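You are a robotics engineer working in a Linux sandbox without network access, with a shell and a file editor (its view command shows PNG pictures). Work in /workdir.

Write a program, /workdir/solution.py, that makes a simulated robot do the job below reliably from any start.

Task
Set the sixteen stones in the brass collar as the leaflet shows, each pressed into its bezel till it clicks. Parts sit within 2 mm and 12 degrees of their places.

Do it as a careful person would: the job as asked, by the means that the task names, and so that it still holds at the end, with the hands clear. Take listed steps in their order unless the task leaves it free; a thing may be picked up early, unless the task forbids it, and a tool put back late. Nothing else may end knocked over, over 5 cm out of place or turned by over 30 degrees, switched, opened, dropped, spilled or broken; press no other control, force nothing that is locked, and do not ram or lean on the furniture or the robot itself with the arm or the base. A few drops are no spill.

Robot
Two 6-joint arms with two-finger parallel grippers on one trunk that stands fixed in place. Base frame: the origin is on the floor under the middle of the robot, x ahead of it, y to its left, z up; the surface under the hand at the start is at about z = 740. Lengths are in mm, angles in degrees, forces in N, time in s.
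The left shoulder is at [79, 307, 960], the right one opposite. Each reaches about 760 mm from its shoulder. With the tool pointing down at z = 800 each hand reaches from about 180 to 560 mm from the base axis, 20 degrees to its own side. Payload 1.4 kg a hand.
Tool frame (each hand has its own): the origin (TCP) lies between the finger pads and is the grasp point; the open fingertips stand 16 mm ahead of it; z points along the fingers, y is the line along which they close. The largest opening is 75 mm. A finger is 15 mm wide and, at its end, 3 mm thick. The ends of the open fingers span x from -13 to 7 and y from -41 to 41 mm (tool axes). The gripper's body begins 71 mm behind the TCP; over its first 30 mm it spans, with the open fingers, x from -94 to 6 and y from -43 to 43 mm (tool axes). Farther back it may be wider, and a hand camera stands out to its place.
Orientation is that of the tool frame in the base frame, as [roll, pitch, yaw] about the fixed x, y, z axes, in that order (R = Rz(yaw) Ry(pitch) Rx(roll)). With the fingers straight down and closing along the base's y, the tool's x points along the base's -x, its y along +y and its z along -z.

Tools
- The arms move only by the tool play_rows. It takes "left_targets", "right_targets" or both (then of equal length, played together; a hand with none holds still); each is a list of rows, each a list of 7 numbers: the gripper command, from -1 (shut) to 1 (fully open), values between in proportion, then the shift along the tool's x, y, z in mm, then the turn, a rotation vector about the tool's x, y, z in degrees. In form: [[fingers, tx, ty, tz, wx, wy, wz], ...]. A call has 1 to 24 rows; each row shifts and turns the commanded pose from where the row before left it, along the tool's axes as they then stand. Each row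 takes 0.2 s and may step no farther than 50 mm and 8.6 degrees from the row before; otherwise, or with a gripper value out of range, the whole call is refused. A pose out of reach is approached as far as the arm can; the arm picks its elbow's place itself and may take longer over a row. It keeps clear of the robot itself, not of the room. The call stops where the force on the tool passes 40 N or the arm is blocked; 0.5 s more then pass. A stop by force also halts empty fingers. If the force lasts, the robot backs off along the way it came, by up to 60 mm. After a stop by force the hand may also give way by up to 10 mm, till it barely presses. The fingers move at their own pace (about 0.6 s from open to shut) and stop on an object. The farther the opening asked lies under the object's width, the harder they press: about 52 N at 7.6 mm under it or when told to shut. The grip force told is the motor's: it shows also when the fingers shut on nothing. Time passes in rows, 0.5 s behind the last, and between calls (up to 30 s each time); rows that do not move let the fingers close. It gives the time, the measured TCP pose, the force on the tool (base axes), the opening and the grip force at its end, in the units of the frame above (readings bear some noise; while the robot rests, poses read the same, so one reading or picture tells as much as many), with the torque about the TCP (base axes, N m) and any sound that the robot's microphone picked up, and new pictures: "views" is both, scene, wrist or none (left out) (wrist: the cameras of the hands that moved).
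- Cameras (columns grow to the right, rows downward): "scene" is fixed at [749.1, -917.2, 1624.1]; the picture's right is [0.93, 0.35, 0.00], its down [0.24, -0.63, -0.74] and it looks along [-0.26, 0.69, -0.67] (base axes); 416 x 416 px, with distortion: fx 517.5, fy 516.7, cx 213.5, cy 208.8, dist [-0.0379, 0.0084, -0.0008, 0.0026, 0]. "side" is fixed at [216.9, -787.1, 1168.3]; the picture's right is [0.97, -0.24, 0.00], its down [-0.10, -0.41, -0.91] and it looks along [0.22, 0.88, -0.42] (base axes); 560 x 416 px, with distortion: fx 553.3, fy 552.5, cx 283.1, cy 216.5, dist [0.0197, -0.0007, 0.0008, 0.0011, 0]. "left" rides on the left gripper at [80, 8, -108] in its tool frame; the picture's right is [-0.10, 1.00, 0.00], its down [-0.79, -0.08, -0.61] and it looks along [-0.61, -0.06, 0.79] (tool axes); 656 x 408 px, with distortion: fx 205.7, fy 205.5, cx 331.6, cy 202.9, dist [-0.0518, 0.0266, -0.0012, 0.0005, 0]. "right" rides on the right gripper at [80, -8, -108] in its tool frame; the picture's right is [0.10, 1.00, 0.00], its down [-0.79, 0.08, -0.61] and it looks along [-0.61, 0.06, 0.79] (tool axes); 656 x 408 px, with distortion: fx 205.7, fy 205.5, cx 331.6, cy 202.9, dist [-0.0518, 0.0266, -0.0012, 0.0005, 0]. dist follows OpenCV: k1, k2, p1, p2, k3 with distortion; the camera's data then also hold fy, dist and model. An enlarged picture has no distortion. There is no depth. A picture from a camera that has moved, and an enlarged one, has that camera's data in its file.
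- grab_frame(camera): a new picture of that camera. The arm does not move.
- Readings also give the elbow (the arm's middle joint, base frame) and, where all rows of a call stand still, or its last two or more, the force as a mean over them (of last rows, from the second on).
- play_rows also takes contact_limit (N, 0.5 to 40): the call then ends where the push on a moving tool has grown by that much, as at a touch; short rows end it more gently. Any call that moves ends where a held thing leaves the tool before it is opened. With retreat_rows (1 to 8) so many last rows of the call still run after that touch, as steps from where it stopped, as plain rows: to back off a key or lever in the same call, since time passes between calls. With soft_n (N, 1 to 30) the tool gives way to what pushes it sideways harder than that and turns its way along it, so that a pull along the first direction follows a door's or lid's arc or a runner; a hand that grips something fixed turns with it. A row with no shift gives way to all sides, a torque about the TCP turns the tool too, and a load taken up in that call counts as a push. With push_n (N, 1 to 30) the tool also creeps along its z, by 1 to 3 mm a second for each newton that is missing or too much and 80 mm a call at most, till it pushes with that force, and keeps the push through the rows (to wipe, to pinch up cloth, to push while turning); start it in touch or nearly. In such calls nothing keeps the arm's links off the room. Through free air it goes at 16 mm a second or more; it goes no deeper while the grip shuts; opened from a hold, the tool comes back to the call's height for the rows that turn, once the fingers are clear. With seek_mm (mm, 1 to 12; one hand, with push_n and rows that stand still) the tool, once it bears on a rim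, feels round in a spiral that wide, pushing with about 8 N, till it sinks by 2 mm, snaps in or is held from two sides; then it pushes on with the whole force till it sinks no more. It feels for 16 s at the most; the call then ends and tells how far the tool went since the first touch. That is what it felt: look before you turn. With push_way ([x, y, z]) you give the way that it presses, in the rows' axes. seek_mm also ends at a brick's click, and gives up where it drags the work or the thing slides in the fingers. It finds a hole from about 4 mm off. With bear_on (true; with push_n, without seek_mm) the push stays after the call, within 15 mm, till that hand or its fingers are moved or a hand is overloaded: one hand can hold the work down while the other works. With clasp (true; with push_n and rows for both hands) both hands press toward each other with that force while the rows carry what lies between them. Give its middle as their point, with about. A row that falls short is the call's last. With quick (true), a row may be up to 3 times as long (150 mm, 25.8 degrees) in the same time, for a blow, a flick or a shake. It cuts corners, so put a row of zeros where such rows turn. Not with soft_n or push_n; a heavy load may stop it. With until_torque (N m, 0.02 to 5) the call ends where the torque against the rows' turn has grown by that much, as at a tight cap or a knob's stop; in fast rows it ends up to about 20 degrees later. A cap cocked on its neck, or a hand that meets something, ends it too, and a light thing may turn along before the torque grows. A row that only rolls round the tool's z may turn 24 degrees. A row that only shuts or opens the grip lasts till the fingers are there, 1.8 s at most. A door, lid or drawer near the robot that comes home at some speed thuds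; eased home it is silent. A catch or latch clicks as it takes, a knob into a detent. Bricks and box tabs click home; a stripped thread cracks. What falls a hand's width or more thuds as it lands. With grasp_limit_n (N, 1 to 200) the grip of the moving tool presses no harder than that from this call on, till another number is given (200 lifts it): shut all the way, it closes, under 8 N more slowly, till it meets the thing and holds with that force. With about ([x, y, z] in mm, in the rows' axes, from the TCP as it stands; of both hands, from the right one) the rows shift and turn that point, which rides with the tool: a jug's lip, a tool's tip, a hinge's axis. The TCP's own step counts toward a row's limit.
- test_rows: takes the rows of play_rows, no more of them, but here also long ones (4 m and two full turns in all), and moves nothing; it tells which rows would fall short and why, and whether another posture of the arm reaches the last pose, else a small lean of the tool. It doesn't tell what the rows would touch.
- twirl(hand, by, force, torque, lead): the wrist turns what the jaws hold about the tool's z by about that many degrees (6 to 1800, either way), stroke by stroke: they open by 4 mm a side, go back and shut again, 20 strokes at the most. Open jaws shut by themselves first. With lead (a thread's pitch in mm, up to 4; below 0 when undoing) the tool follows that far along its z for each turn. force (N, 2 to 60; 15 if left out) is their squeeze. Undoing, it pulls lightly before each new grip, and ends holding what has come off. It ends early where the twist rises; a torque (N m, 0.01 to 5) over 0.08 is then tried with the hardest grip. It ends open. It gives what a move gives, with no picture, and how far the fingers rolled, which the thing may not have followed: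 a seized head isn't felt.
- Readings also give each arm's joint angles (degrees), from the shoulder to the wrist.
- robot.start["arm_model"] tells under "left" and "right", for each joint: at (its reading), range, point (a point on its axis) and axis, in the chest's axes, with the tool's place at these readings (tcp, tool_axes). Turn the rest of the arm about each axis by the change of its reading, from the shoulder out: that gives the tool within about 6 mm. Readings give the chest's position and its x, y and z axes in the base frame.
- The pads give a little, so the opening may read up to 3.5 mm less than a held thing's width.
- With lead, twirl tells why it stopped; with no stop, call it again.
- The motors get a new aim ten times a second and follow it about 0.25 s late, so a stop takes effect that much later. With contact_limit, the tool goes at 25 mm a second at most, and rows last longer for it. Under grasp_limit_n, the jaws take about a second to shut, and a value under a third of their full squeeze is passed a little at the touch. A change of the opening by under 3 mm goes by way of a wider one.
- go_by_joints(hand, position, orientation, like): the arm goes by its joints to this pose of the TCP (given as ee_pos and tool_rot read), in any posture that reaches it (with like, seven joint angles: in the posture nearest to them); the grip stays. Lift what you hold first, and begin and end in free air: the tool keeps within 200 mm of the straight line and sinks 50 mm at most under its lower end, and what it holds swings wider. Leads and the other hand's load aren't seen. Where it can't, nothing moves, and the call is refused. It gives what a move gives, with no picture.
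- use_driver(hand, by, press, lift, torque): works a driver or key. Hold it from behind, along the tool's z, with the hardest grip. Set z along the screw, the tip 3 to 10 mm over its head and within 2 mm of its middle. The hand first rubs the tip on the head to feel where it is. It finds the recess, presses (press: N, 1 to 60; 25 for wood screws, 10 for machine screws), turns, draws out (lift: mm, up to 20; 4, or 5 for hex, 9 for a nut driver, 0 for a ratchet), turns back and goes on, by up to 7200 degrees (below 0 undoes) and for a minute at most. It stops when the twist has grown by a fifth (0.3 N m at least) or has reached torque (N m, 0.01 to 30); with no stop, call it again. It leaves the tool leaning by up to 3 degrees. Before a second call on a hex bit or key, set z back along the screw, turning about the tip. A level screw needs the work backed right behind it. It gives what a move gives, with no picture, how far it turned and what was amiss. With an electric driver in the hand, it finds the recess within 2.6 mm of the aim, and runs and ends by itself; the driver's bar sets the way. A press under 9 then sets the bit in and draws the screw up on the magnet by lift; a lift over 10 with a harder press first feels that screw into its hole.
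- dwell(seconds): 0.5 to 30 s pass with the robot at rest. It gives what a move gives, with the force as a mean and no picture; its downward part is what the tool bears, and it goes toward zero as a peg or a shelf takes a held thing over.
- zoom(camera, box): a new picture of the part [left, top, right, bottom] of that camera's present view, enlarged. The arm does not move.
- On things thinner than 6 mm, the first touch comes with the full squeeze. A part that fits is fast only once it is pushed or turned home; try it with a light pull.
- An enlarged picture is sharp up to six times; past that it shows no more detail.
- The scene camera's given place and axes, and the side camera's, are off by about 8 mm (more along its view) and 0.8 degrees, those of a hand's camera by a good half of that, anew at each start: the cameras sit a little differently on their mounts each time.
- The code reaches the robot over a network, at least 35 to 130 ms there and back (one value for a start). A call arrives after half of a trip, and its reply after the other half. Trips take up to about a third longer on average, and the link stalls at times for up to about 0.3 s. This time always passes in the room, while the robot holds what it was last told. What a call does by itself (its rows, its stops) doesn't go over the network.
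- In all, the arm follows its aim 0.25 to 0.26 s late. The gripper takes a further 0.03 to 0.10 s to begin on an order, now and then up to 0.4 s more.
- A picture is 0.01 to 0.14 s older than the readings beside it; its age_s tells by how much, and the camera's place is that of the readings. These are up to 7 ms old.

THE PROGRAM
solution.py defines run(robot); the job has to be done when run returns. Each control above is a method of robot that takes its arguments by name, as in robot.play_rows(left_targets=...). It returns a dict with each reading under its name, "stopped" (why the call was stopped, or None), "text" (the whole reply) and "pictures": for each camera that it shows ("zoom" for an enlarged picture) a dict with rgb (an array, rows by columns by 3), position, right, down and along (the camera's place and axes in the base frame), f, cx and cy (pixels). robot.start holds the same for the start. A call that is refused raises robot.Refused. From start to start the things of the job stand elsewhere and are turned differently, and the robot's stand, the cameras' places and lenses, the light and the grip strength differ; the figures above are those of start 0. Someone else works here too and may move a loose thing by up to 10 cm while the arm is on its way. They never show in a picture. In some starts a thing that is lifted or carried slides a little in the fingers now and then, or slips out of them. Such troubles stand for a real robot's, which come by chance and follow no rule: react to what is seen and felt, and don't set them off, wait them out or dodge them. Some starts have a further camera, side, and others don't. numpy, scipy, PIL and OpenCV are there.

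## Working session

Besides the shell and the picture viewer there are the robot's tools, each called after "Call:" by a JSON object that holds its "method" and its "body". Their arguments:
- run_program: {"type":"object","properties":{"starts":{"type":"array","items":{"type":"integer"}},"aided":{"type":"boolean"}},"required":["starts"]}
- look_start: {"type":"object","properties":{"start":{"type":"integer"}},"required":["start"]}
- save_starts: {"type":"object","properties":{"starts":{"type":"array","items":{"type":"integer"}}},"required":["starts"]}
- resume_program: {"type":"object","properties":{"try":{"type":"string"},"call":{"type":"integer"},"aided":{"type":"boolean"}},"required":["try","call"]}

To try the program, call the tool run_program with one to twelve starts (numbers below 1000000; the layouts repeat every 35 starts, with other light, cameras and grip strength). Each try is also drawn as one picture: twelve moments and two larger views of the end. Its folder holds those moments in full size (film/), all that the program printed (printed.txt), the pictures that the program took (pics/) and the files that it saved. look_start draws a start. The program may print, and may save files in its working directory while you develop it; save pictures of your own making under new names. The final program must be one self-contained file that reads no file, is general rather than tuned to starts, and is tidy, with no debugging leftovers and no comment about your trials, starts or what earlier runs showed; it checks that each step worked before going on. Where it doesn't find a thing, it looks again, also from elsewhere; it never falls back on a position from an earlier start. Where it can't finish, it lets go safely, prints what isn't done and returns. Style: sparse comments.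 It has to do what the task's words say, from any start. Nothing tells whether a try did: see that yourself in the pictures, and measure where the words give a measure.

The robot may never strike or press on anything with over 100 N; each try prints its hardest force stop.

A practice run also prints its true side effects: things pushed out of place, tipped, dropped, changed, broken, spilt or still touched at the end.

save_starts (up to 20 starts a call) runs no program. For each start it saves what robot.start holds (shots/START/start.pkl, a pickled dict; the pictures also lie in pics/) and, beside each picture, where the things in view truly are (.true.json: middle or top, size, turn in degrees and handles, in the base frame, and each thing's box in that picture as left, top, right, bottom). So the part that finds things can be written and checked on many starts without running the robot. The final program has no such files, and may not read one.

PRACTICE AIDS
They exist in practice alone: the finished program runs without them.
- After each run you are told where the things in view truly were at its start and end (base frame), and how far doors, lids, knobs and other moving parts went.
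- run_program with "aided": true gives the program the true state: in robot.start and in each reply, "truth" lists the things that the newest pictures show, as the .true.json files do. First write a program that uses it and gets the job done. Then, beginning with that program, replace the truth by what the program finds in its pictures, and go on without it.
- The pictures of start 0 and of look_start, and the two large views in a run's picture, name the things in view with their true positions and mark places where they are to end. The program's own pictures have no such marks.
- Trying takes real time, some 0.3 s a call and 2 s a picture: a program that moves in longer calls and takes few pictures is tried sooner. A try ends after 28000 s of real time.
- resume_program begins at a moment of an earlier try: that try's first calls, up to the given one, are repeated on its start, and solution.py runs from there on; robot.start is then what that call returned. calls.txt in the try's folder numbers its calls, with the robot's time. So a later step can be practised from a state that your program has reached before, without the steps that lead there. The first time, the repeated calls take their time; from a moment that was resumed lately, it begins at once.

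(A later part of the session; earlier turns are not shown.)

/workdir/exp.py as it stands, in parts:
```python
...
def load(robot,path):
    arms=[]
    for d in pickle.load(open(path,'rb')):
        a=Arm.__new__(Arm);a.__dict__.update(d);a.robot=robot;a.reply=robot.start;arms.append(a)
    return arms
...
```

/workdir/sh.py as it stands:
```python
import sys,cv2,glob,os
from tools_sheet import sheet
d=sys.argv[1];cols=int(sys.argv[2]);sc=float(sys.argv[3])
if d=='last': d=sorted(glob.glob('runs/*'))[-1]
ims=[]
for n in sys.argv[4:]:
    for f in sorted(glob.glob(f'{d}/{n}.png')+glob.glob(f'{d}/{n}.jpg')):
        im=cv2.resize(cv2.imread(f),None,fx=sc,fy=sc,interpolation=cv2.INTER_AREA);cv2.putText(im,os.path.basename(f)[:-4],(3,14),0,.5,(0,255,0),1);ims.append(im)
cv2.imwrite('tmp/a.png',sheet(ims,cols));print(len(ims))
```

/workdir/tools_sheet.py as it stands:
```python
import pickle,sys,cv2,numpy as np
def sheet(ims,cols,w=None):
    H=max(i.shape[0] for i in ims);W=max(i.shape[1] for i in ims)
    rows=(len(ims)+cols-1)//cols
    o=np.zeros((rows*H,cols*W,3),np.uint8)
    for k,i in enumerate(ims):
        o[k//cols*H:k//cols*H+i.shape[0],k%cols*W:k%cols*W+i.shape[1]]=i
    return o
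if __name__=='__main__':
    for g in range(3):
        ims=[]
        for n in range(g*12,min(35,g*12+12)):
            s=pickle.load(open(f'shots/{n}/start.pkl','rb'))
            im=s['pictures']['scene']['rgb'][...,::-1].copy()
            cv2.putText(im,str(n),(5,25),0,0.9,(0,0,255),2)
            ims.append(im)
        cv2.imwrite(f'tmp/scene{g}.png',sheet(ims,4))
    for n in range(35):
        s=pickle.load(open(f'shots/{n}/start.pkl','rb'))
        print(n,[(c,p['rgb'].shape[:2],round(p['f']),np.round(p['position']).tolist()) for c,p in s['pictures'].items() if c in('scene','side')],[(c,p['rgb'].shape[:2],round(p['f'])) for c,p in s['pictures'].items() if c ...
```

```bash
cd /workdir && cat runs/025_start1/log.txt | cut -c1-200
```

```text
search 0 {'blue', 'orange', 'white', 'red', 'teal'} t 132.7 
found oval orange [-13. 200.   8.] t0 2 1.19 | d [-1.3  2.1  2.2] yaw -0.0  #2
found small teal [ 39. 255.   8.] t0 2 0.72 | d [-0.6  3.3  2.2] yaw -0.0  #4
found small red [ 42. 196.   8.] t0 2 1.13 | d [0.1 1.2 2.1] yaw 0.0  #6
found small white [-80. 356.  -2.] t0 2 1.93 | d [-0.1  3.7  3.7] yaw 0.0  #8
found small red [-121.  339.   -4.] t0 2 1.05 | d [0.4 3.1 2. ] yaw -0.0  #10
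found teardrop teal [-196.  263.   -8.] t171 4 0.46 | d [-2.4  9.9 -2.5] yaw 0.2  #14
found large teal [-223.  214.   -5.] t0 2 0.55 | d [-1.6  3.5  1.5] yaw -0.0  #16
nothing white [-232.5  284.8   -6.4] 1 #17
found square blue [-187.  -88.   -3.] t0 2 0.46 | d [-3.1  1.3  2.7] yaw 0.2  #19
found square blue [-281. -121.   -4.] t0 2 0.44 | d [-2.7  0.4  2.3] yaw 0.7  #21
found large teal [ -76. -283.    5.] t0 2 1.13 | d [-2.6 -3.  -1. ] yaw 0.0  #23
found oval orange [-149. -218.    7.] t0 2 1.46 | d [-4.  -2.1  1. ] yaw -0.2  #25
found large red [ -57. -218.    6.] t0 2 1.1 | d [-3.  -1.6  0.4] yaw 0.0  #27
found oval blue [  17. -189.    6.] t0 2 0.95 | d [-1.7 -3.7  0.4] yaw 0.6  #29
found oval blue [-180. -334.   -7.] t0 2 0.84 | d [-4.7 -3.6 -1. ] yaw 0.8  #31
found small teal [ 127. -312.   -8.] t0 2 0.91 | d [-0.4 -3.3 -1.7] yaw -0.0  #33
search 1 {'white'} t 280.2 
found small white [-169.  336.   -2.] t0 2 1.72 | d [-2.2  2.7  3.8] yaw 0.0  #35
SAVE 0 427.9 
PLAN teardrop teal stone at 0 degrees left relay [-196.  263.   -5.] (-252, -36)->(-105, 49) held [-11.6  -1.1  -7.8] gap 35 cost 14.2 tilt 171->87 t 427.9 #35
  hover [-0.1 -5.9  4.4] 0.3 0.112 
  touch [ 0.3  1.  -0.8] [-1.   0.4  2. ] 
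  shut 17.7 19.4 moved [-0.4  0.6  0. ] held [0.1 0.2 0.1] 0.092 free [-0.   0.   0.5] 
found teardrop teal [-200.  -51.   -1.] t89 2 0.57 | d [-4.   0.2  2.8] yaw -93.0  #40
PLAN teardrop teal stone at 0 degrees right relay [-200.  -51.   -4.] (72, 49)->(-240, -36) held [-5.  -0.1 -6.3] gap 42 cost 6.5 tilt 89->4 t 475.7 #40
  hover [ 1.2 -1.8  2.7] 3.2 0.158 
  touch [-0.9  1.3 -0.9] [-1.1  0.3  5.1] 
  shut 23.9 25.9 moved [-1.2  0.  -0.9] held [0.4 1.2 1.1] 0.136 free [ 0.  0. -0.] 
found teardrop teal [-247. -184.   -6.] t0 2 0.73 | d [-1.9 -2.3  0.3] yaw 179.4  #45
PLAN teardrop teal stone at 0 degrees left direct [-247. -184.   -6.] (4, 2)->(0, 2) held [-10.2  -0.   -5.6] gap 35 cost 1.4 tilt 0->0 t 524.4 #45
  hover [-1.1  1.1  3.7] 0.9 0.116 
  touch [-1.  -0.2  0.5] [-4.   3.6  2.4] 
  shut 17.7 19.1 moved [2.  0.1 0. ] held [-1.3 -0.1  0.2] 0.103 free [-0.2  0.   0.4] 
  over [ 0.  -0.3  0. ] 0.148 free -2.82 (325, 0.24197564605184788) 
    err [ 0.6  0.8 -3.5] 0.7 fix [-0.  -0.1  1. ] [-0.  0. -0.] 
  over [ 0.1 -0.2  0. ] 0.154 free -19.2 (316, 0.23376166880606702) 
    err [0.7 0.1 0. ] 0.8 fix [0.2 0.1 0.7] [-0. -0. -0.] 
   steer left [-0.1 -0.4  0. ] 
  over [ 0.1 -0.1  0.1] 0.152 free -21.07 (323, 0.23605031426393436) 
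    err [-0.1 -0.9  0.4] 0.7 fix [-0.3 -0.2  0.5] [-0.   0.1 -0.1] 
  over [ 0.1 -0.3  0. ] 0.153 free -20.39 (327, 0.24446059005987514) 
    err [-0.1 -0.7  0.4] 1.3 fix [-0.4 -0.7  0.6] [-0.   0.  -0.1] 
  over [ 0.1 -0.2  0. ] 0.153 free -20.35 (326, 0.24824713411129481) 
    err [-0.1 -0.8  0.4] 1.2 fix [-0.2 -0.4  0.7] [-0.   0.1 -0.1] 
  over [ 0.  -0.2  0. ] 0.153 free -20.42 (326, 0.2455083467959734) 
    err [-0.2 -0.8  0.4] 0.8 fix [-0.2 -0.6  0.6] [-0.   0.  -0.1] 
  drop teardrop teal [-117.    0.   15.] t0 | d [-1.6  0.1  1.2] yaw -178.9  
  lies teardrop teal [-117.   -1.    8.] t0 [0] | d [-0.7  0.4 -0.9] yaw -178.1  
    heard: snap 
  press [ 1.6 -0.8  0.2] [ 1.3 -0.7  7.3] 1 
  press [ 1.6 -0.8  0.2] [ 1.3 -0.7  7.3] 1 
  press [ 1.6 -0.8  0.2] [ 1.3 -0.7  7.3] 1 
SAVE 1 586.3 
PLAN large red stone at 0 degrees left direct [ -57. -218.    6.] (-31, 30)->(0, 30) held [-4.7  0.  -4.2] gap 36 cost 2.6 tilt 0->0 t 586.3 #67
  hover [1.8 1.6 3.7] 2.0 0.079 
  touch [-2.1  0.4  1. ] [ 2.3 -1.4  3. ] 
  touch [ 1.3 -1.6  0.6] [-2.   1.7  2.1] 
  shut 18.7 20.0 moved [ 13.5  -9.  -10. ] held [-7.2 -1.4 15.9] 0.182 free [-1.   0.5  0.7] 
  over [-0.3 -0.2 -0.2] 0.19 free 5.36 (479, 0.270720829149291) 
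found large red [-120. -133.    9.] t0 2 1.04 | d [-1.1  0.8  2.6] yaw -0.0  #75
PLAN large red stone at 0 degrees left direct [-120. -133.    6.] (61, 2)->(0, 2) held [-6.2 -0.  -5.8] gap 36 cost 1.4 tilt 0->0 t 632.9 #75
  hover [-0.3 -2.4  4. ] 0.7 0.045 
  touch [ 0.3 -0.5 -1. ] [0.7 0.1 2.6] 
  shut 18.7 20.0 moved [0.2 0.6 0.7] held [-0.7  0.1 -0.6] 0.055 free [-0.  -0.1  0.1] 
  over [ 0. -0.  0.] 0.104 free -23.77 (478, 0.36333078216157677) 
    err [ 0.6  0.6 -2.2] 0.0 fix [ 0.  -0.4  1.2] [ 0.   0.  -0.1] 
  over [ 0. -0.  0.] 0.102 free -23.11 (476, 0.34480398703760995) 
    err [ 0.1  0.2 -1.1] -0.0 fix [-0.1 -0.   0.9] [ 0.1  0.1 -0.1] 
  drop large red [-78.  -0.  17.] t0 | d [-1.2  0.8  3. ] yaw -0.0  
  lies large red [-78.  -0.   8.] t0 [0] | d [ 0.9  1.  -0.6] yaw 0.0  
    heard: snap 
  press [ 2.1 -0.5 -0.2] [-4.4  1.   7. ] 1 
  press [ 2.1 -0.5 -0.2] [-4.4  1.   7. ] 1 
  press [ 2.1 -0.5 -0.2] [-4.4  1.   7. ] 1 
SAVE 2 678.4 
PLAN oval blue stone at 18 degrees left direct [  17. -189.    6.] (3, 43)->(0, 43) held [-4.1  0.  -4.4] gap 30 cost 3.7 tilt 0->0 t 678.4 #85
  hover [0.1 2.  3.4] 0.0 0.093 
  touch [-0.4 -1.1  0.5] [-1.8  0.9  3.5] 
  shut 12.5 14.0 moved [-6.7  0.4  1.6] held [ 3.8  0.6 -5.6] 0.104 free [-0.2 -0.1  0.1] 
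  over [1.  5.3 0.6] 0.167 free 17.26 (292, 0.29497837987190456) 
found oval blue [-112. -136.    8.] t0 2 0.78 | d [-2.1  0.5  2.4] yaw 0.2  #93
PLAN oval blue stone at 18 degrees left direct [-112. -136.    6.] (1, 2)->(0, 2) held [-10.2   0.   -5.6] gap 30 cost 1.4 tilt 0->0 t 716.1 #93
  hover [ 1.5 -1.9  4.1] 0.1 0.057 
  touch [-0.7 -0.5 -1.3] [-9.9  4.9  3.8] 
  shut 13.0 14.0 moved [0.5 0.2 0.1] held [-0.1  0.2 -0.1] 0.057 free [-0.4  0.1  0.5] 
  over [ 0.  -0.2  0. ] 0.111 free -1.56 (354, 0.2806431586874647) 
    err [ 0.6  0.2 -0.9] 1.0 fix [-0.   0.2  0.9] [0.1 0.  0.1] 
  over [ 0.1 -0.2  0. ] 0.112 free -1.62 (356, 0.2656888669485314) 
    err [-0.1 -0.3 -0.1] 1.5 fix [-0.  -0.4  0.7] [ 0.1  0.  -0. ] 
  drop oval blue [-107.   35.   16.] t0 | d [-1.9  0.6  2.9] yaw -1.5  
  lies oval blue [-107.   34.    8.] t0 [0] | d [-1.   0.3 -0.8] yaw -1.0  
    heard: snap 
  press [-0.5  0.4 -0.2] [-4.7  2.   7. ] 1 
  press [-0.5  0.4 -0.2] [-4.7  2.   7. ] 1 
  press [-0.5  0.4 -0.2] [-4.7  2.   7. ] 1 
SAVE 3 759.0 
PLAN oval blue stone at -18 degrees right direct [-180. -334.   -6.] (7, 37)->(0, 37) held [-3.6  0.  -4.8] gap 30 cost 3.7 tilt 0->0 t 759.0 #103
  hover [-1.1  0.2 -0.4] -0.3 0.102 
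  touch [-1.3  0.2  0.1] [0.8 0.4 2.7] 
  shut 12.5 14.0 moved [-2.2  3.9 -0.1] held [0.1 4.1 0. ] 0.201 free [19.5  3.2 -8.4] 
  over [-0.1 -0.1 -0.1] 0.151 free 0.65 (280, 0.2782181039499696) 
    err [ 0.7  0.1 -1.3] -0.2 fix [ 0.  -0.6  3.2] [ 0.2  0.3 -0. ] 
   steer left [1.3 0.4 0.6] 
  over [-0.2  0.3 -0.1] 0.139 free 0.85 (290, 0.2625198069389777) 
    err [-1.1 -0.8 -0.5] 6.2 fix [ 0.2 -1.3  3.3] [ 0.2  0.3 -0.1] 
   steer left [-0.3 -0.4  0. ] 
  over [1.  5.2 0.7] 0.183 free 5.4 (328, 0.2829594414598498) 
found oval blue [-220. -292.   -7.] t0 2 0.68 | d [-3.6 -3.7 -0.6] yaw 0.9  #117
PLAN oval blue stone at -18 degrees left direct [-220. -292.   -6.] (2, 22)->(0, 22) held [-4.1  0.  -4.8] gap 30 cost 2.0 tilt 0->0 t 826.3 #117
  hover [1.9 2.5 4.8] -0.3 0.104 
  touch [-0.7 -1.6  1.2] [ 3.1 -3.9  1.8] 
  shut 13.0 14.0 moved [-0.3 -3.1 -0. ] held [ 0.9 -3.1 -0.2] 0.156 free [ 6.1  0.4 -4.4] 
  over [ 0.1 -0.8  0.1] 0.208 free -1.53 (247, 0.2546960597353138) 
found oval blue [-231. -212.   -3.] t0 2 0.68 | d [-2.8 -0.1  3.5] yaw -0.2  #125
PLAN oval blue stone at -18 degrees left direct [-231. -212.   -6.] (43, 2)->(0, 2) held [-6.2  0.  -5.8] gap 30 cost 1.3 tilt 0->0 t 885.4 #125
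  hover [1.7 0.1 1. ] -2.5 0.157 
  touch [-0.4 -1.   2.8] [-3.3  3.9  3.5] 
  shut 12.5 14.0 moved [-0.8 -0.5  0.1] held [ 0.5  0.1 -0.1] 0.112 free [-0.6 -0.5  1.2] 
  over [ 0.  -0.3  0. ] 0.123 free -2.47 (235, 0.2702227696584898) 
    err [ 0.1  0.6 -2.3] 3.0 fix [0.1 0.4 1.2] [-0.1  0.  -0. ] 
  over [ 0.1 -0.3  0.1] 0.125 free -2.69 (239, 0.22876226173404723) 
    err [ 0.2  0.1 -0.8] 0.6 fix [0.4 1.2 0.9] [-0.1  0.   0. ] 
  drop oval blue [-107.  -34.   17.] t0 | d [-0.8  1.4  1.7] yaw -2.6  
  lies oval blue [-107.  -34.    8.] t0 [0] | d [-0.6  1.4 -0.6] yaw -2.0  
    heard: snap 
  press [1.8 0.8 0.1] [ 3.4 -1.1  8.3] 1 
  press [1.8 0.8 0.1] [ 3.4 -1.1  8.3] 1 
  press [1.8 0.8 0.1] [ 3.4 -1.1  8.3] 1 
SAVE 4 929.5 
PLAN small white stone at 26 degrees left direct [-80. 356.  -6.] (-240, 2)->(-15, 2) held [-6.2  0.  -5.8] gap 31 cost 1.2 tilt 0->0 t 929.5 #135
  hover [ 1.5 -0.3  4.4] -2.4 0.037 
  touch [ 0.7  1.4 -1.1] [1.2 0.1 3.7] 
  shut 13.5 15.0 moved [ 3.5 -0.  -0. ] held [ 3.7 -3.1 -0.1] 0.187 free [-15.4  37.6 -52.9] 
  over [ 1.2 -0.1  0.8] 0.206 free -33.34 (436, 0.24145896910691367) 
found small white [-111. -122.   10.] t0 2 2.33 | d [-2.2 -0.1  3.5] yaw -0.0  #143
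PLAN small white stone at 26 degrees left direct [-169.  336.   -6.] (-235, 2)->(-15, 2) held [-6.2 -0.  -5.8] gap 31 cost 1.2 tilt 0->0 t 978.4 #143
  hover [1.6 0.8 4.4] -1.0 0.037 
  touch [ 0.9  1.9 -1.3] [-2.4 -2.   3.5] 
  shut 13.8 15.0 moved [-3.1  0.3 -0. ] held [-1.5  2.4  0.1] 0.308 free [ -9.3  23.5 -36.6] 
  over [-1.7 -0.1 -1.2] 0.093 free -1.41 (432, 0.26920796885361226) 
found small white [-229. -203.   -1.] t0 2 1.34 | d [-3.9 -0.4  4.9] yaw 0.0  #151
PLAN small white stone at 26 degrees left direct [-111. -122.    6.] (62, 2)->(-15, 2) held [-6.2 -0.  -5.8] gap 31 cost 1.2 tilt 0->0 t 1030.5 #151
  hover [ 1.3 -1.2  4.8] 1.4 0.033 
  touch [-1.1  1.2 -2.2] [-6.4  2.5  2. ] 
  shut 13.5 15.0 moved [0.4 1.3 1.4] held [-0.9  0.2 -1.3] 0.026 free [-0.  -0.1  0.1] 
  over [ 0.1 -3.2  0. ] 0.239 free 0.76 (447, 0.2632345992055894) 
found small white [-112. -122.    9.] t0 2 2.43 | d [-2.8  0.4  3.4] yaw -0.0  #159
PLAN small white stone at 26 degrees left direct [-229. -203.   -6.] (49, 2)->(-15, 2) held [-6.2 -0.  -5.8] gap 31 cost 1.2 tilt 0->0 t 1080.6 #159
  hover [ 0.3 -1.6  5.7] 1.9 0.039 
  touch [ 0.4  1.3 -1.4] [0.1 0.3 1.9] 
  shut 13.5 15.0 moved [ 1.4 -3.1 -0. ] held [ 2.2 -3.  -0. ] 0.225 free [ 39.2  37.6 -76.8] 
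  over [-1.  -0.1 -0.7] 0.166 free -1.44 (448, 0.28040266949985465) 
    err [-2.1  0.1 -4.2] -0.0 fix [0.5 0.  1.3] [ 0.1 -0.2  0.1] 
  over [-1.  -0.2 -0.7] 0.124 free -1.83 (432, 0.2655932359396037) 
    err [-0.3 -0.9 -1. ] -0.0 fix [-0.3 -0.3  0.6] [ 0.1 -0.1  0. ] 
  over [-1.  -0.1 -0.7] 0.103 free -1.58 (412, 0.2665436387543736) 
    err [ 0.4 -1.1  1.1] 0.0 fix [ 0.2 -0.7  0.9] [ 0.2 -0.2 -0. ] 
  over [-1.  -0.1 -0.7] 0.174 free -2.53 (433, 0.26488297693635793) 
    err [ 0.  -0.   1.2] -0.0 fix [-0.1 -0.1  1.1] [ 0.1 -0.1  0.1] 
  drop small white [-70.  34.  15.] t0 | d [-1.3  1.1  2.8] yaw 0.0  
  lies small white [-70.  34.   9.] t0 [0] | d [ 0.8  1.1 -0.4] yaw -0.0  
    heard: snap 
  press [ 0.  -1.3 -0.6] [-6.5  1.4  7. ] 1 
  press [ 0.  -1.3 -0.6] [-6.5  1.4  7. ] 1 
  press [ 0.  -1.3 -0.6] [-6.5  1.4  7. ] 1 
SAVE 5 1138.6 
PLAN small white stone at -26 degrees left direct [-112. -122.    6.] (68, 2)->(15, 2) held [-6.2  0.  -5.8] gap 31 cost 1.2 tilt 0->0 t 1138.6 #175
  hover [ 1.6 -1.3  4.6] 1.3 0.033 
  touch [ 0.7  2.8 -1.4] [ 2.3 -0.9  3. ] 
  touch [-0.1 -0.6 -1.7] [-0.1  0.1  2. ] 
  shut 13.8 15.0 moved [-0.3 -0.   1.6] held [-0.4  0.2 -1.5] 0.164 free [ 12.9  21.6 -37.9] 
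  over [-0.   0.1 -0. ] 0.132 free -1.34 (354, 0.30211283427445934) 
    err [ 0.4  1.2 -4.2] 0.0 fix [ 1.2 -0.3  1.4] [-0.2 -0.1 -0.1] 
  over [-0.  -0.1 -0. ] 0.107 free -1.46 (377, 0.30634945797327506) 
    err [-0.7  1.2 -0.8] -0.0 fix [0.7 0.  1.1] [-0.2 -0.1 -0.1] 
  over [ 0.3 -2.4  0.2] 0.214 free 3.87 (371, 0.32965672383113487) 
found small white [-114. -133.   10.] t0 2 2.22 | d [-2.7 -0.1  3.7] yaw -0.0  #189
PLAN small white stone at -26 degrees left direct [-114. -133.    6.] (67, 2)->(15, 2) held [-6.2  0.  -5.8] gap 31 cost 1.2 tilt 0->0 t 1192.7 #189
  hover [ 1.3 -2.2  4.6] -0.3 0.037 
  touch [-0.2  1.9 -2. ] [-8.6  4.6  3.9] 
  shut 13.5 15.0 moved [0.2 1.  1.8] held [-0.9  0.2 -1.8] 0.024 free [-0.  -0.1  0.1] 
  over [-0.  0. -0.] 0.124 free -1.47 (364, 0.3009202391498468) 
    err [ 1.3  1.6 -1.8] 0.0 fix [ 0.7 -0.1  1.3] [-0.2 -0.  -0.1] 
  over [-0.1  0.2 -0.1] 0.149 free -2.47 (365, 0.3349296475165023) 
    err [ 0.1 -0.1  0.6] -0.0 fix [ 0.7 -0.3  1.4] [-0.1 -0.  -0.1] 
  drop small white [-70. -34.  16.] t0 | d [-0.5 -0.4  3.8] yaw 0.0  
  lies small white [-69. -34.   9.] t0 [0] | d [ 1.6  0.5 -0.1] yaw 0.0  
    heard: snap 
  press [-0.   0.1 -0.3] [ 5.3 -1.7  6.5] 1 
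  press [-0.   0.1 -0.3] [ 5.3 -1.7  6.5] 1 
  press [-0.   0.1 -0.3] [ 5.3 -1.7  6.5] 1 
DONE 1245.2 
```

View /workdir/runs/025_start1/film.png

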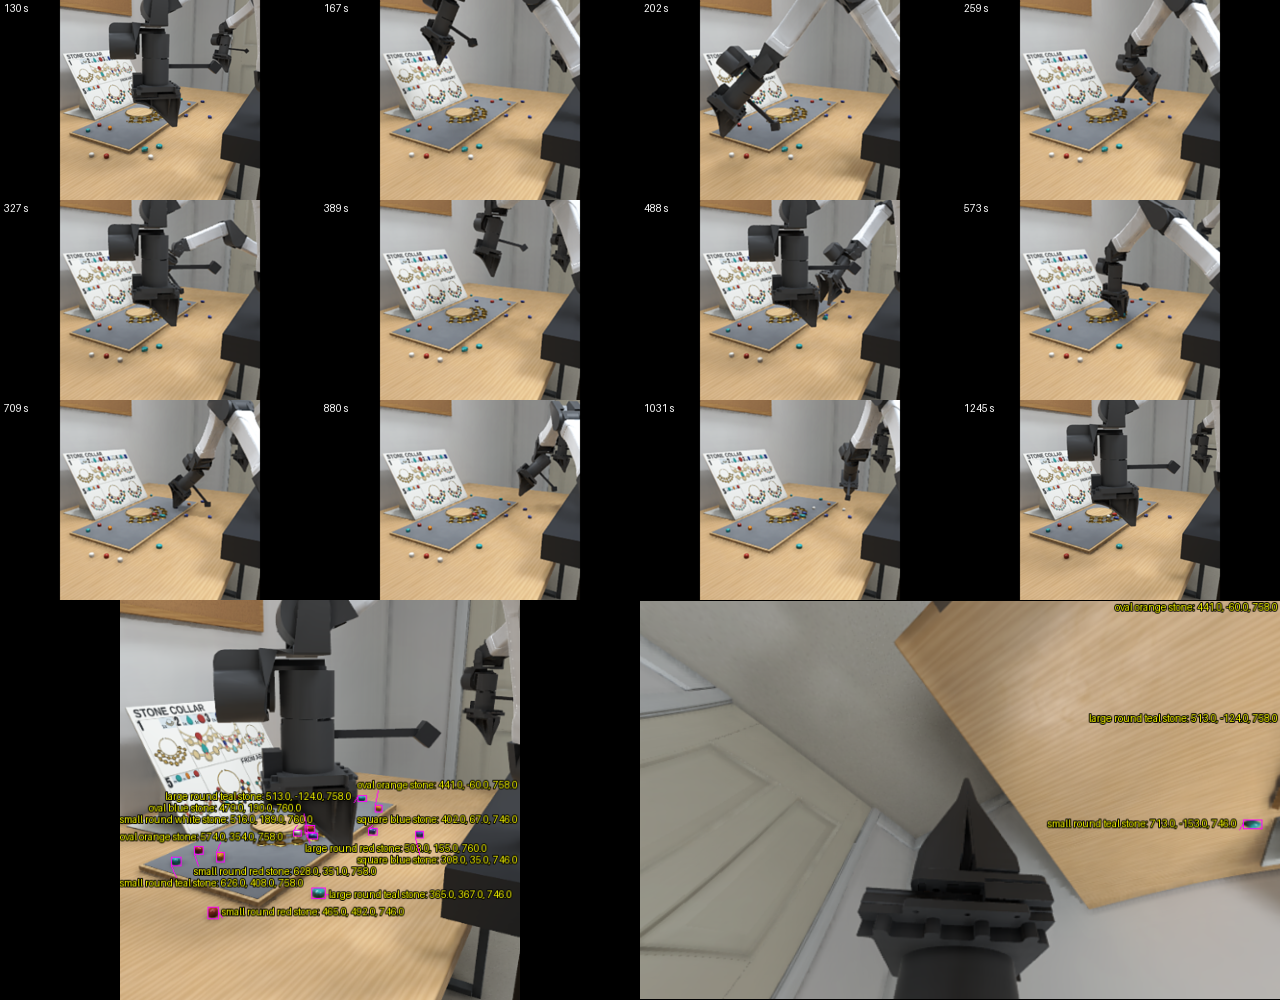

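```bash
cd /workdir && ls runs/025_start1 | grep '^d0' | sed -n '46,200p' | tr '\n' ' '; python sh.py runs/025_start1 6 0.85 'd004[6-9]' 'd005[0-9]' 'd006[0-9]' 'd007[0-9]' 'd008[0-9]'
```

```text
d0046.jpg d0047.jpg d0048.jpg d0049.jpg d0050.jpg d0051b.jpg d0052.jpg d0053.jpg d0054b.jpg d0055.jpg d0056.jpg d0057b.jpg d0058.jpg d0059.jpg d0060b.jpg d0061.jpg d0062.jpg d0063b.jpg d0064.jpg d0065.jpg d0066b.jpg d0067.jpg d0068.jpg d0069.jpg d0070.jpg d0071.jpg d0072.jpg d0073b.jpg d0074.jpg d0075.jpg d0076.jpg d0077.jpg d0078.jpg d0079.jpg d0080.jpg d0081b.jpg d0082.jpg d0083.jpg d0084b.jpg d0085.jpg d0086.jpg d0087.jpg d0088.jpg d0089.jpg d0090.jpg d0091b.jpg d0092.jpg d0093.jpg d0094.jpg d0095.jpg d0096.jpg d0097.jpg d0098.jpg d0099b.jpg d0100.jpg d0101.jpg d0102b.jpg d0103.jpg d0104.jpg d0105.jpg d0106.jpg d0107.jpg d0108.jpg d0109b.jpg d0110.jpg d0111.jpg d0112b.jpg d0113.jpg d0114.jpg d0115b.jpg d0116.jpg d0117.jpg d0118.jpg d0119.jpg d0120.jpg d0121.jpg d0122.jpg d0123b.jpg d0124.jpg d0125.jpg d0126.jpg d0127.jpg d0128.jpg d0129.jpg d0130.jpg d0131b.jpg d0132.jpg d0133.jpg d0134b.jpg d0135.jpg d0136.jpg d0137.jpg d0138.jpg d0139.jpg d0140.jpg d0141b.jpg d0142.jpg d0143.jpg d0144.jpg d0145.jpg d0146.jpg d0147.jpg d0148.jpg d0149b.jpg d0150.jpg d0151.jpg d0152.jpg d0153.jpg d0154.jpg d0155.jpg d0156.jpg d0157b.jpg d0158.jpg d0159.jpg d0160.jpg d0161.jpg d0162.jpg d0163.jpg d0164.jpg d0165b.jpg d0166.jpg d0167.jpg d0168b.jpg d0169.jpg d0170.jpg d0171b.jpg d0172.jpg d0173.jpg d0174b.jpg d0175.jpg d0176.jpg d0177.jpg d0178.jpg d0179.jpg d0180.jpg d0181b.jpg d0182.jpg d0183.jpg d0184b.jpg d0185.jpg d0186.jpg d0187b.jpg d0188.jpg d0189.jpg d0190.jpg d0191.jpg d0192.jpg d0193.jpg d0194.jpg d0195b.jpg d0196.jpg d0197.jpg d0198b.jpg d0199.jpg 35
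```

View /workdir/tmp/a.png

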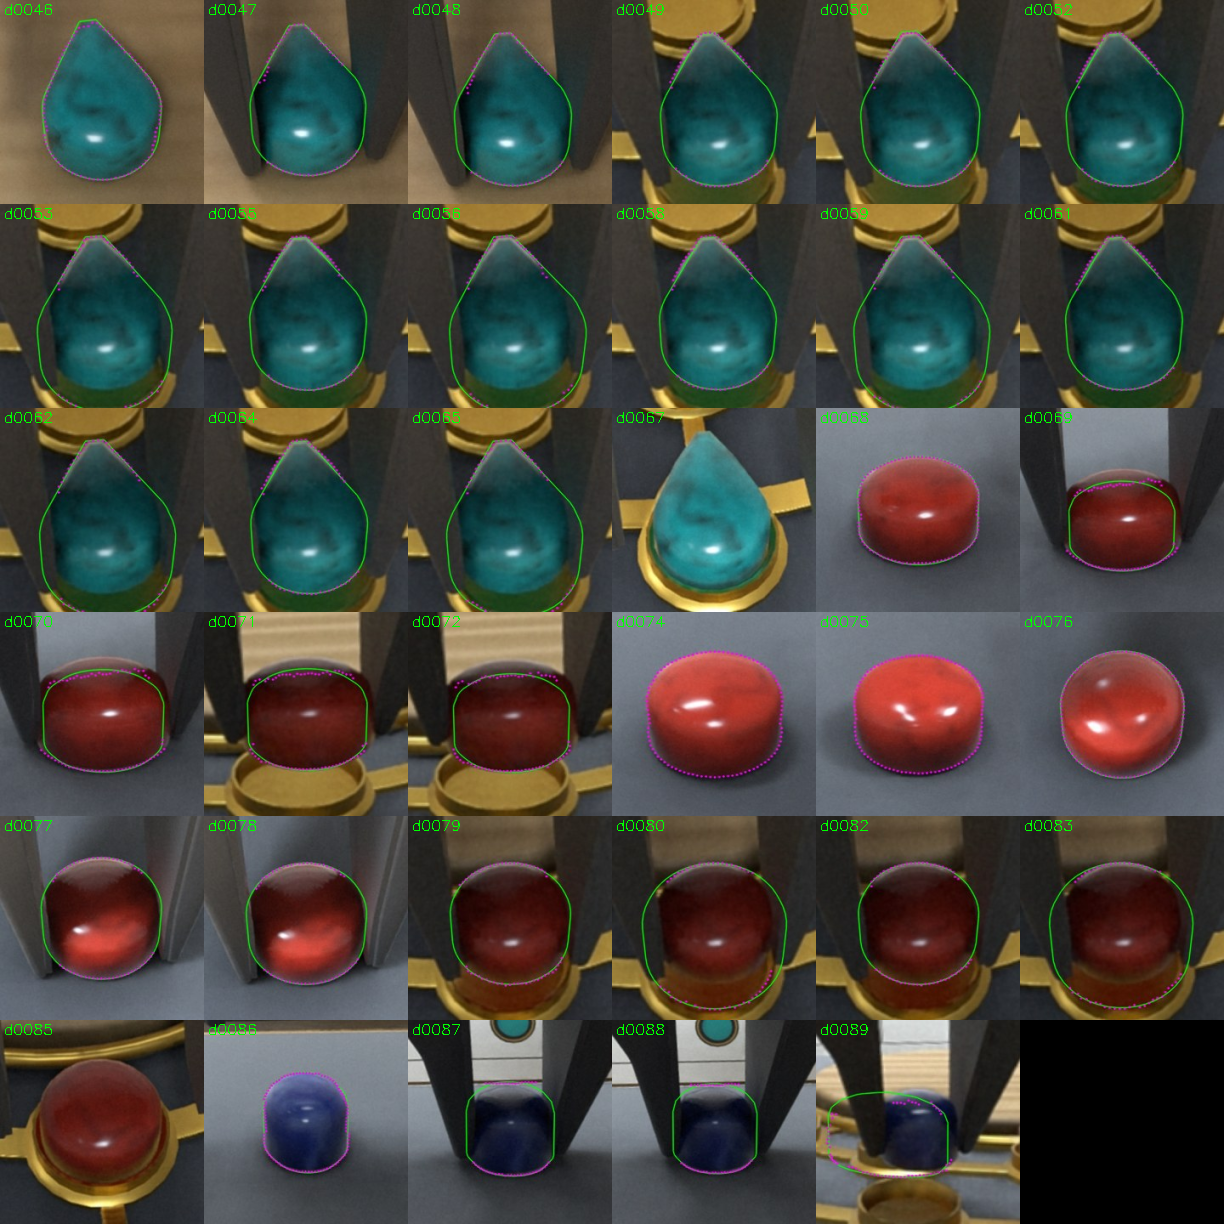

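```bash
cd /workdir && python sh.py runs/025_start1 7 0.75 'd010[4-9]' 'd011[0-49]' 'd012[0-2]' 'd013[6-9]' 'd0140' 'd014[4-8]' 'd015[2-6]' 'd016[0-49]' 'd018[0-6]'
```

```text
39
```

View /workdir/tmp/a.png

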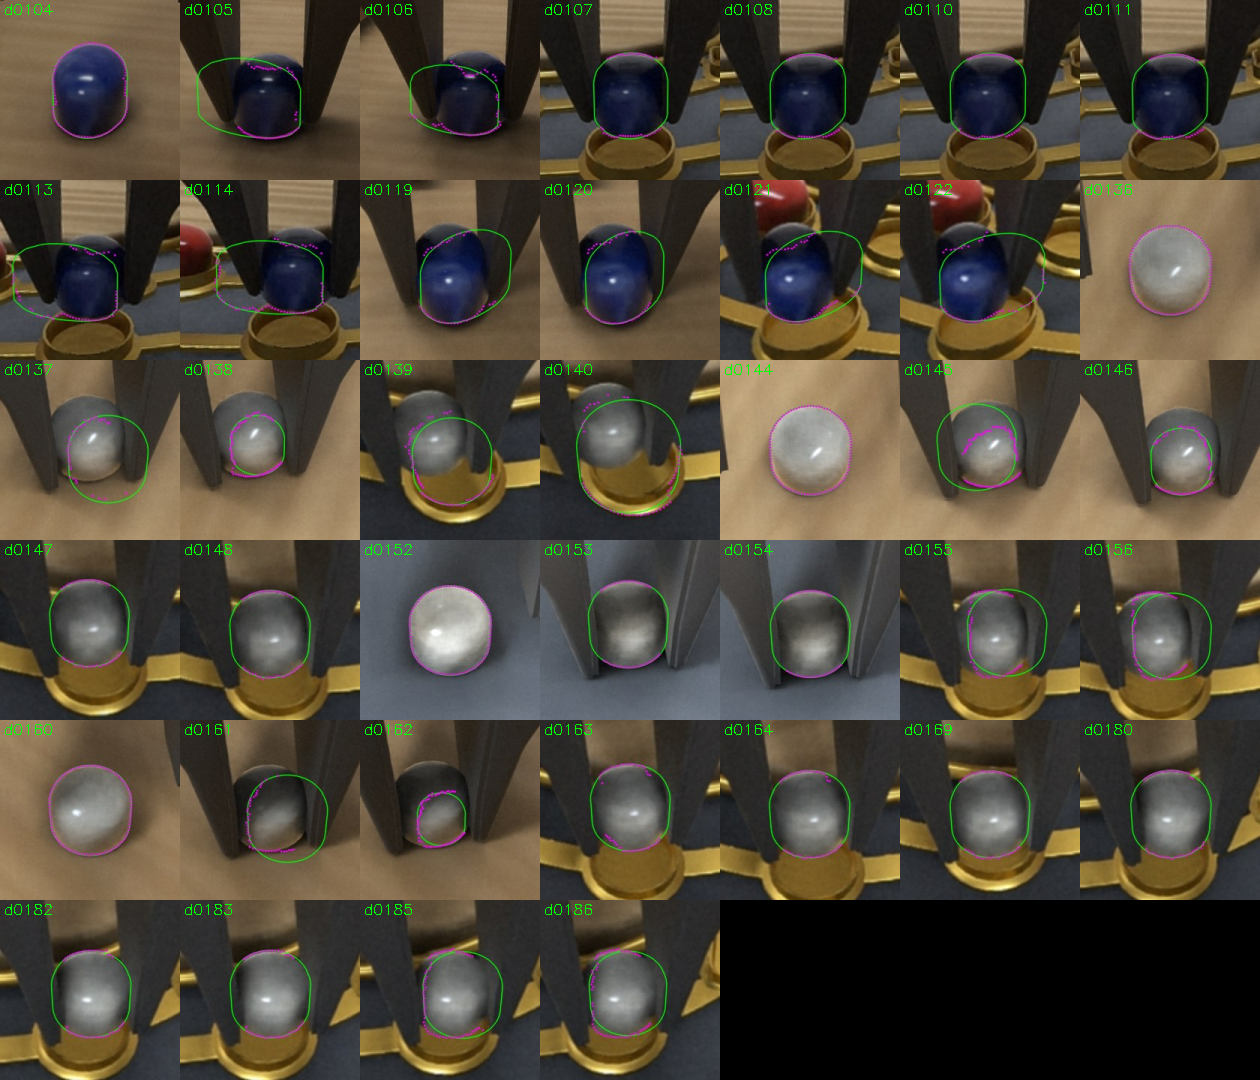

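```bash
cd /workdir && ls runs/025_start1 | grep -v '^d0' | head -30; ls runs/025_start1/pics | tail -5; f=$(ls runs/025_start1/pics/*.json | tail -1); cat $f | head -c 900; echo; ls shots/1 ; cat shots/1/pics/*left.true.json | head -c 700; stat -c '%y %n' runs/025_start1/d0001.jpg runs/025_start1/d0199.jpg runs/025_start1/log.txt; tail -3 runs/025_start1/calls.txt | cut -c1-200
```

```text
calls.txt
film
film.png
job_0.pkl
job_1.pkl
job_2.pkl
job_3.pkl
job_4.pkl
job_5.pkl
log.txt
pics
printed.txt
solution.py
692_zoom.png
702_zoom.json
702_zoom.png
705_zoom.json
705_zoom.png
{"position": [426.8, 106.4, 889.7], "right": [-0.175, 0.9838, -0.0394], "down": [0.7377, 0.1576, 0.6565], "along": [0.6521, 0.0859, -0.7533], "f": 1045.6, "cx": 377.7, "cy": 307.9, "age_s": 0.067}
pics
start.pkl
{"time_s": 0.0, "things": [{"name": "small round red stone", "centre": [465.0, 492.0, 746.0], "size": [15.0, 15.0, 12.0], "yaw": 71.0, "tilt": 0, "foot_top_z": [740.0, 752.0], "box": [457, 156, 467, 165]}, {"name": "square blue stone", "centre": [402.0, 67.0, 746.0], "size": [15.0, 15.0, 12.0], "yaw": 8.0, "tilt": 0, "foot_top_z": [740.0, 752.0], "box": [211, 149, 224, 161]}, {"name": "small round white stone", "centre": [353.0, 435.0, 746.0], "size": [15.0, 15.0, 12.0], "yaw": 25.0, "tilt": 0, "foot_top_z": [740.0, 752.0], "box": [437, 90, 450, 102]}, {"name": "large round red stone", "centre": [532.0, -60.0, 758.0], "size": [20.0, 20.0, 12.0], "yaw": 6.0, "tilt": 0, "foot_top_z": [752.0, 72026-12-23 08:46:44.668371219 +0000 runs/025_start1/d0001.jpg
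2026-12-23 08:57:14.362084003 +0000 runs/025_start1/d0199.jpg
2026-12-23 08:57:22.887970492 +0000 runs/025_start1/log.txt
651 1239.2 s play_rows
652 1244.0 s play_rows
653 1245.2 s play_rows
```

```bash
cd /workdir && awk '$2>548 && $2<587' runs/025_start1/calls.txt | cut -c1-60 | tr '\n' ';'; python - <<'E'
import json,glob
fs=sorted(glob.glob('runs/025_start1/pics/*zoom.json'))
print(len(fs))
for f in fs[68:84]:
    d=json.load(open(f));print(f[-13:],d['position'],d['along'],d['f'],d['age_s'])
E
```

```text
257 549.8 s play_rows;258 555.2 s play_rows;259 556.3 s play_rows;260 556.4 s zoom;261 557.3 s play_rows;262 558.1 s play_rows;263 559.0 s play_rows;264 559.8 s play_rows;265 560.6 s play_rows;266 561.4 s play_rows;267 562.2 s play_rows;268 563.0 s play_rows;269 563.1 s zoom;270 564.1 s play_rows;271 565.0 s play_rows;272 565.8 s play_rows;273 566.6 s play_rows;274 567.5 s play_rows;275 568.3 s play_rows;276 569.1 s play_rows;277 569.9 s play_rows;278 570.7 s play_rows;279 571.5 s play_rows;280 571.6 s zoom;281 572.6 s play_rows;282 572.7 s zoom;283 573.0 s zoom;284 573.3 s zoom;285 574.7 s play_rows;286 576.1 s play_rows;287 576.2 s zoom;288 577.6 s play_rows;289 580.9 s play_rows;290 581.7 s play_rows;291 583.5 s play_rows;292 584.9 s play_rows;293 586.3 s play_rows;155
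267_zoom.json [400.9, 222.3, 839.7] [-0.4207, -0.9024, -0.093] 835.6 0.067
269_zoom.json [253.6, 180.1, 830.0] [0.2191, -0.973, -0.0721] 695.8 0.089
271_zoom.json [267.7, 15.8, 834.7] [0.9915, 0.0411, -0.1238] 733.8 0.096
276_zoom.json [357.5, -23.0, 799.5] [0.211, 0.9763, -0.0485] 1093.8 0.094
280_zoom.json [366.6, -27.2, 771.7] [0.1529, 0.9867, -0.0546] 1099.2 0.089
289_zoom.json [336.2, -134.4, 843.3] [-0.0048, 0.99, -0.1408] 843.6 0.083
291_zoom.json [231.2, -39.3, 844.4] [0.9773, 0.1763, -0.1173] 841.6 0.097
295_zoom.json [246.1, -32.3, 880.8] [0.6454, -0.0554, -0.7618] 1195.9 0.086
301_zoom.json [246.2, -33.6, 863.2] [0.6524, -0.0515, -0.7562] 1064.6 0.086
305_zoom.json [376.3, 162.0, 880.7] [0.6746, -0.0899, -0.7326] 554.0 0.08
314_zoom.json [376.4, 162.5, 876.8] [0.6752, -0.0871, -0.7325] 544.3 0.086
325_zoom.json [376.7, 162.5, 876.2] [0.6756, -0.0835, -0.7325] 542.2 0.07
328_zoom.json [376.6, 162.0, 876.3] [0.6756, -0.084, -0.7325] 544.5 0.069
329_zoom.json [376.7, 162.3, 876.3] [0.6759, -0.0839, -0.7322] 544.5 0.081
330_zoom.json [376.7, 162.1, 876.3] [0.6757, -0.084, -0.7324] 544.5 0.089
333_zoom.json [375.8, 162.7, 888.9] [0.667, -0.0875, -0.74] 1070.7 0.086
```

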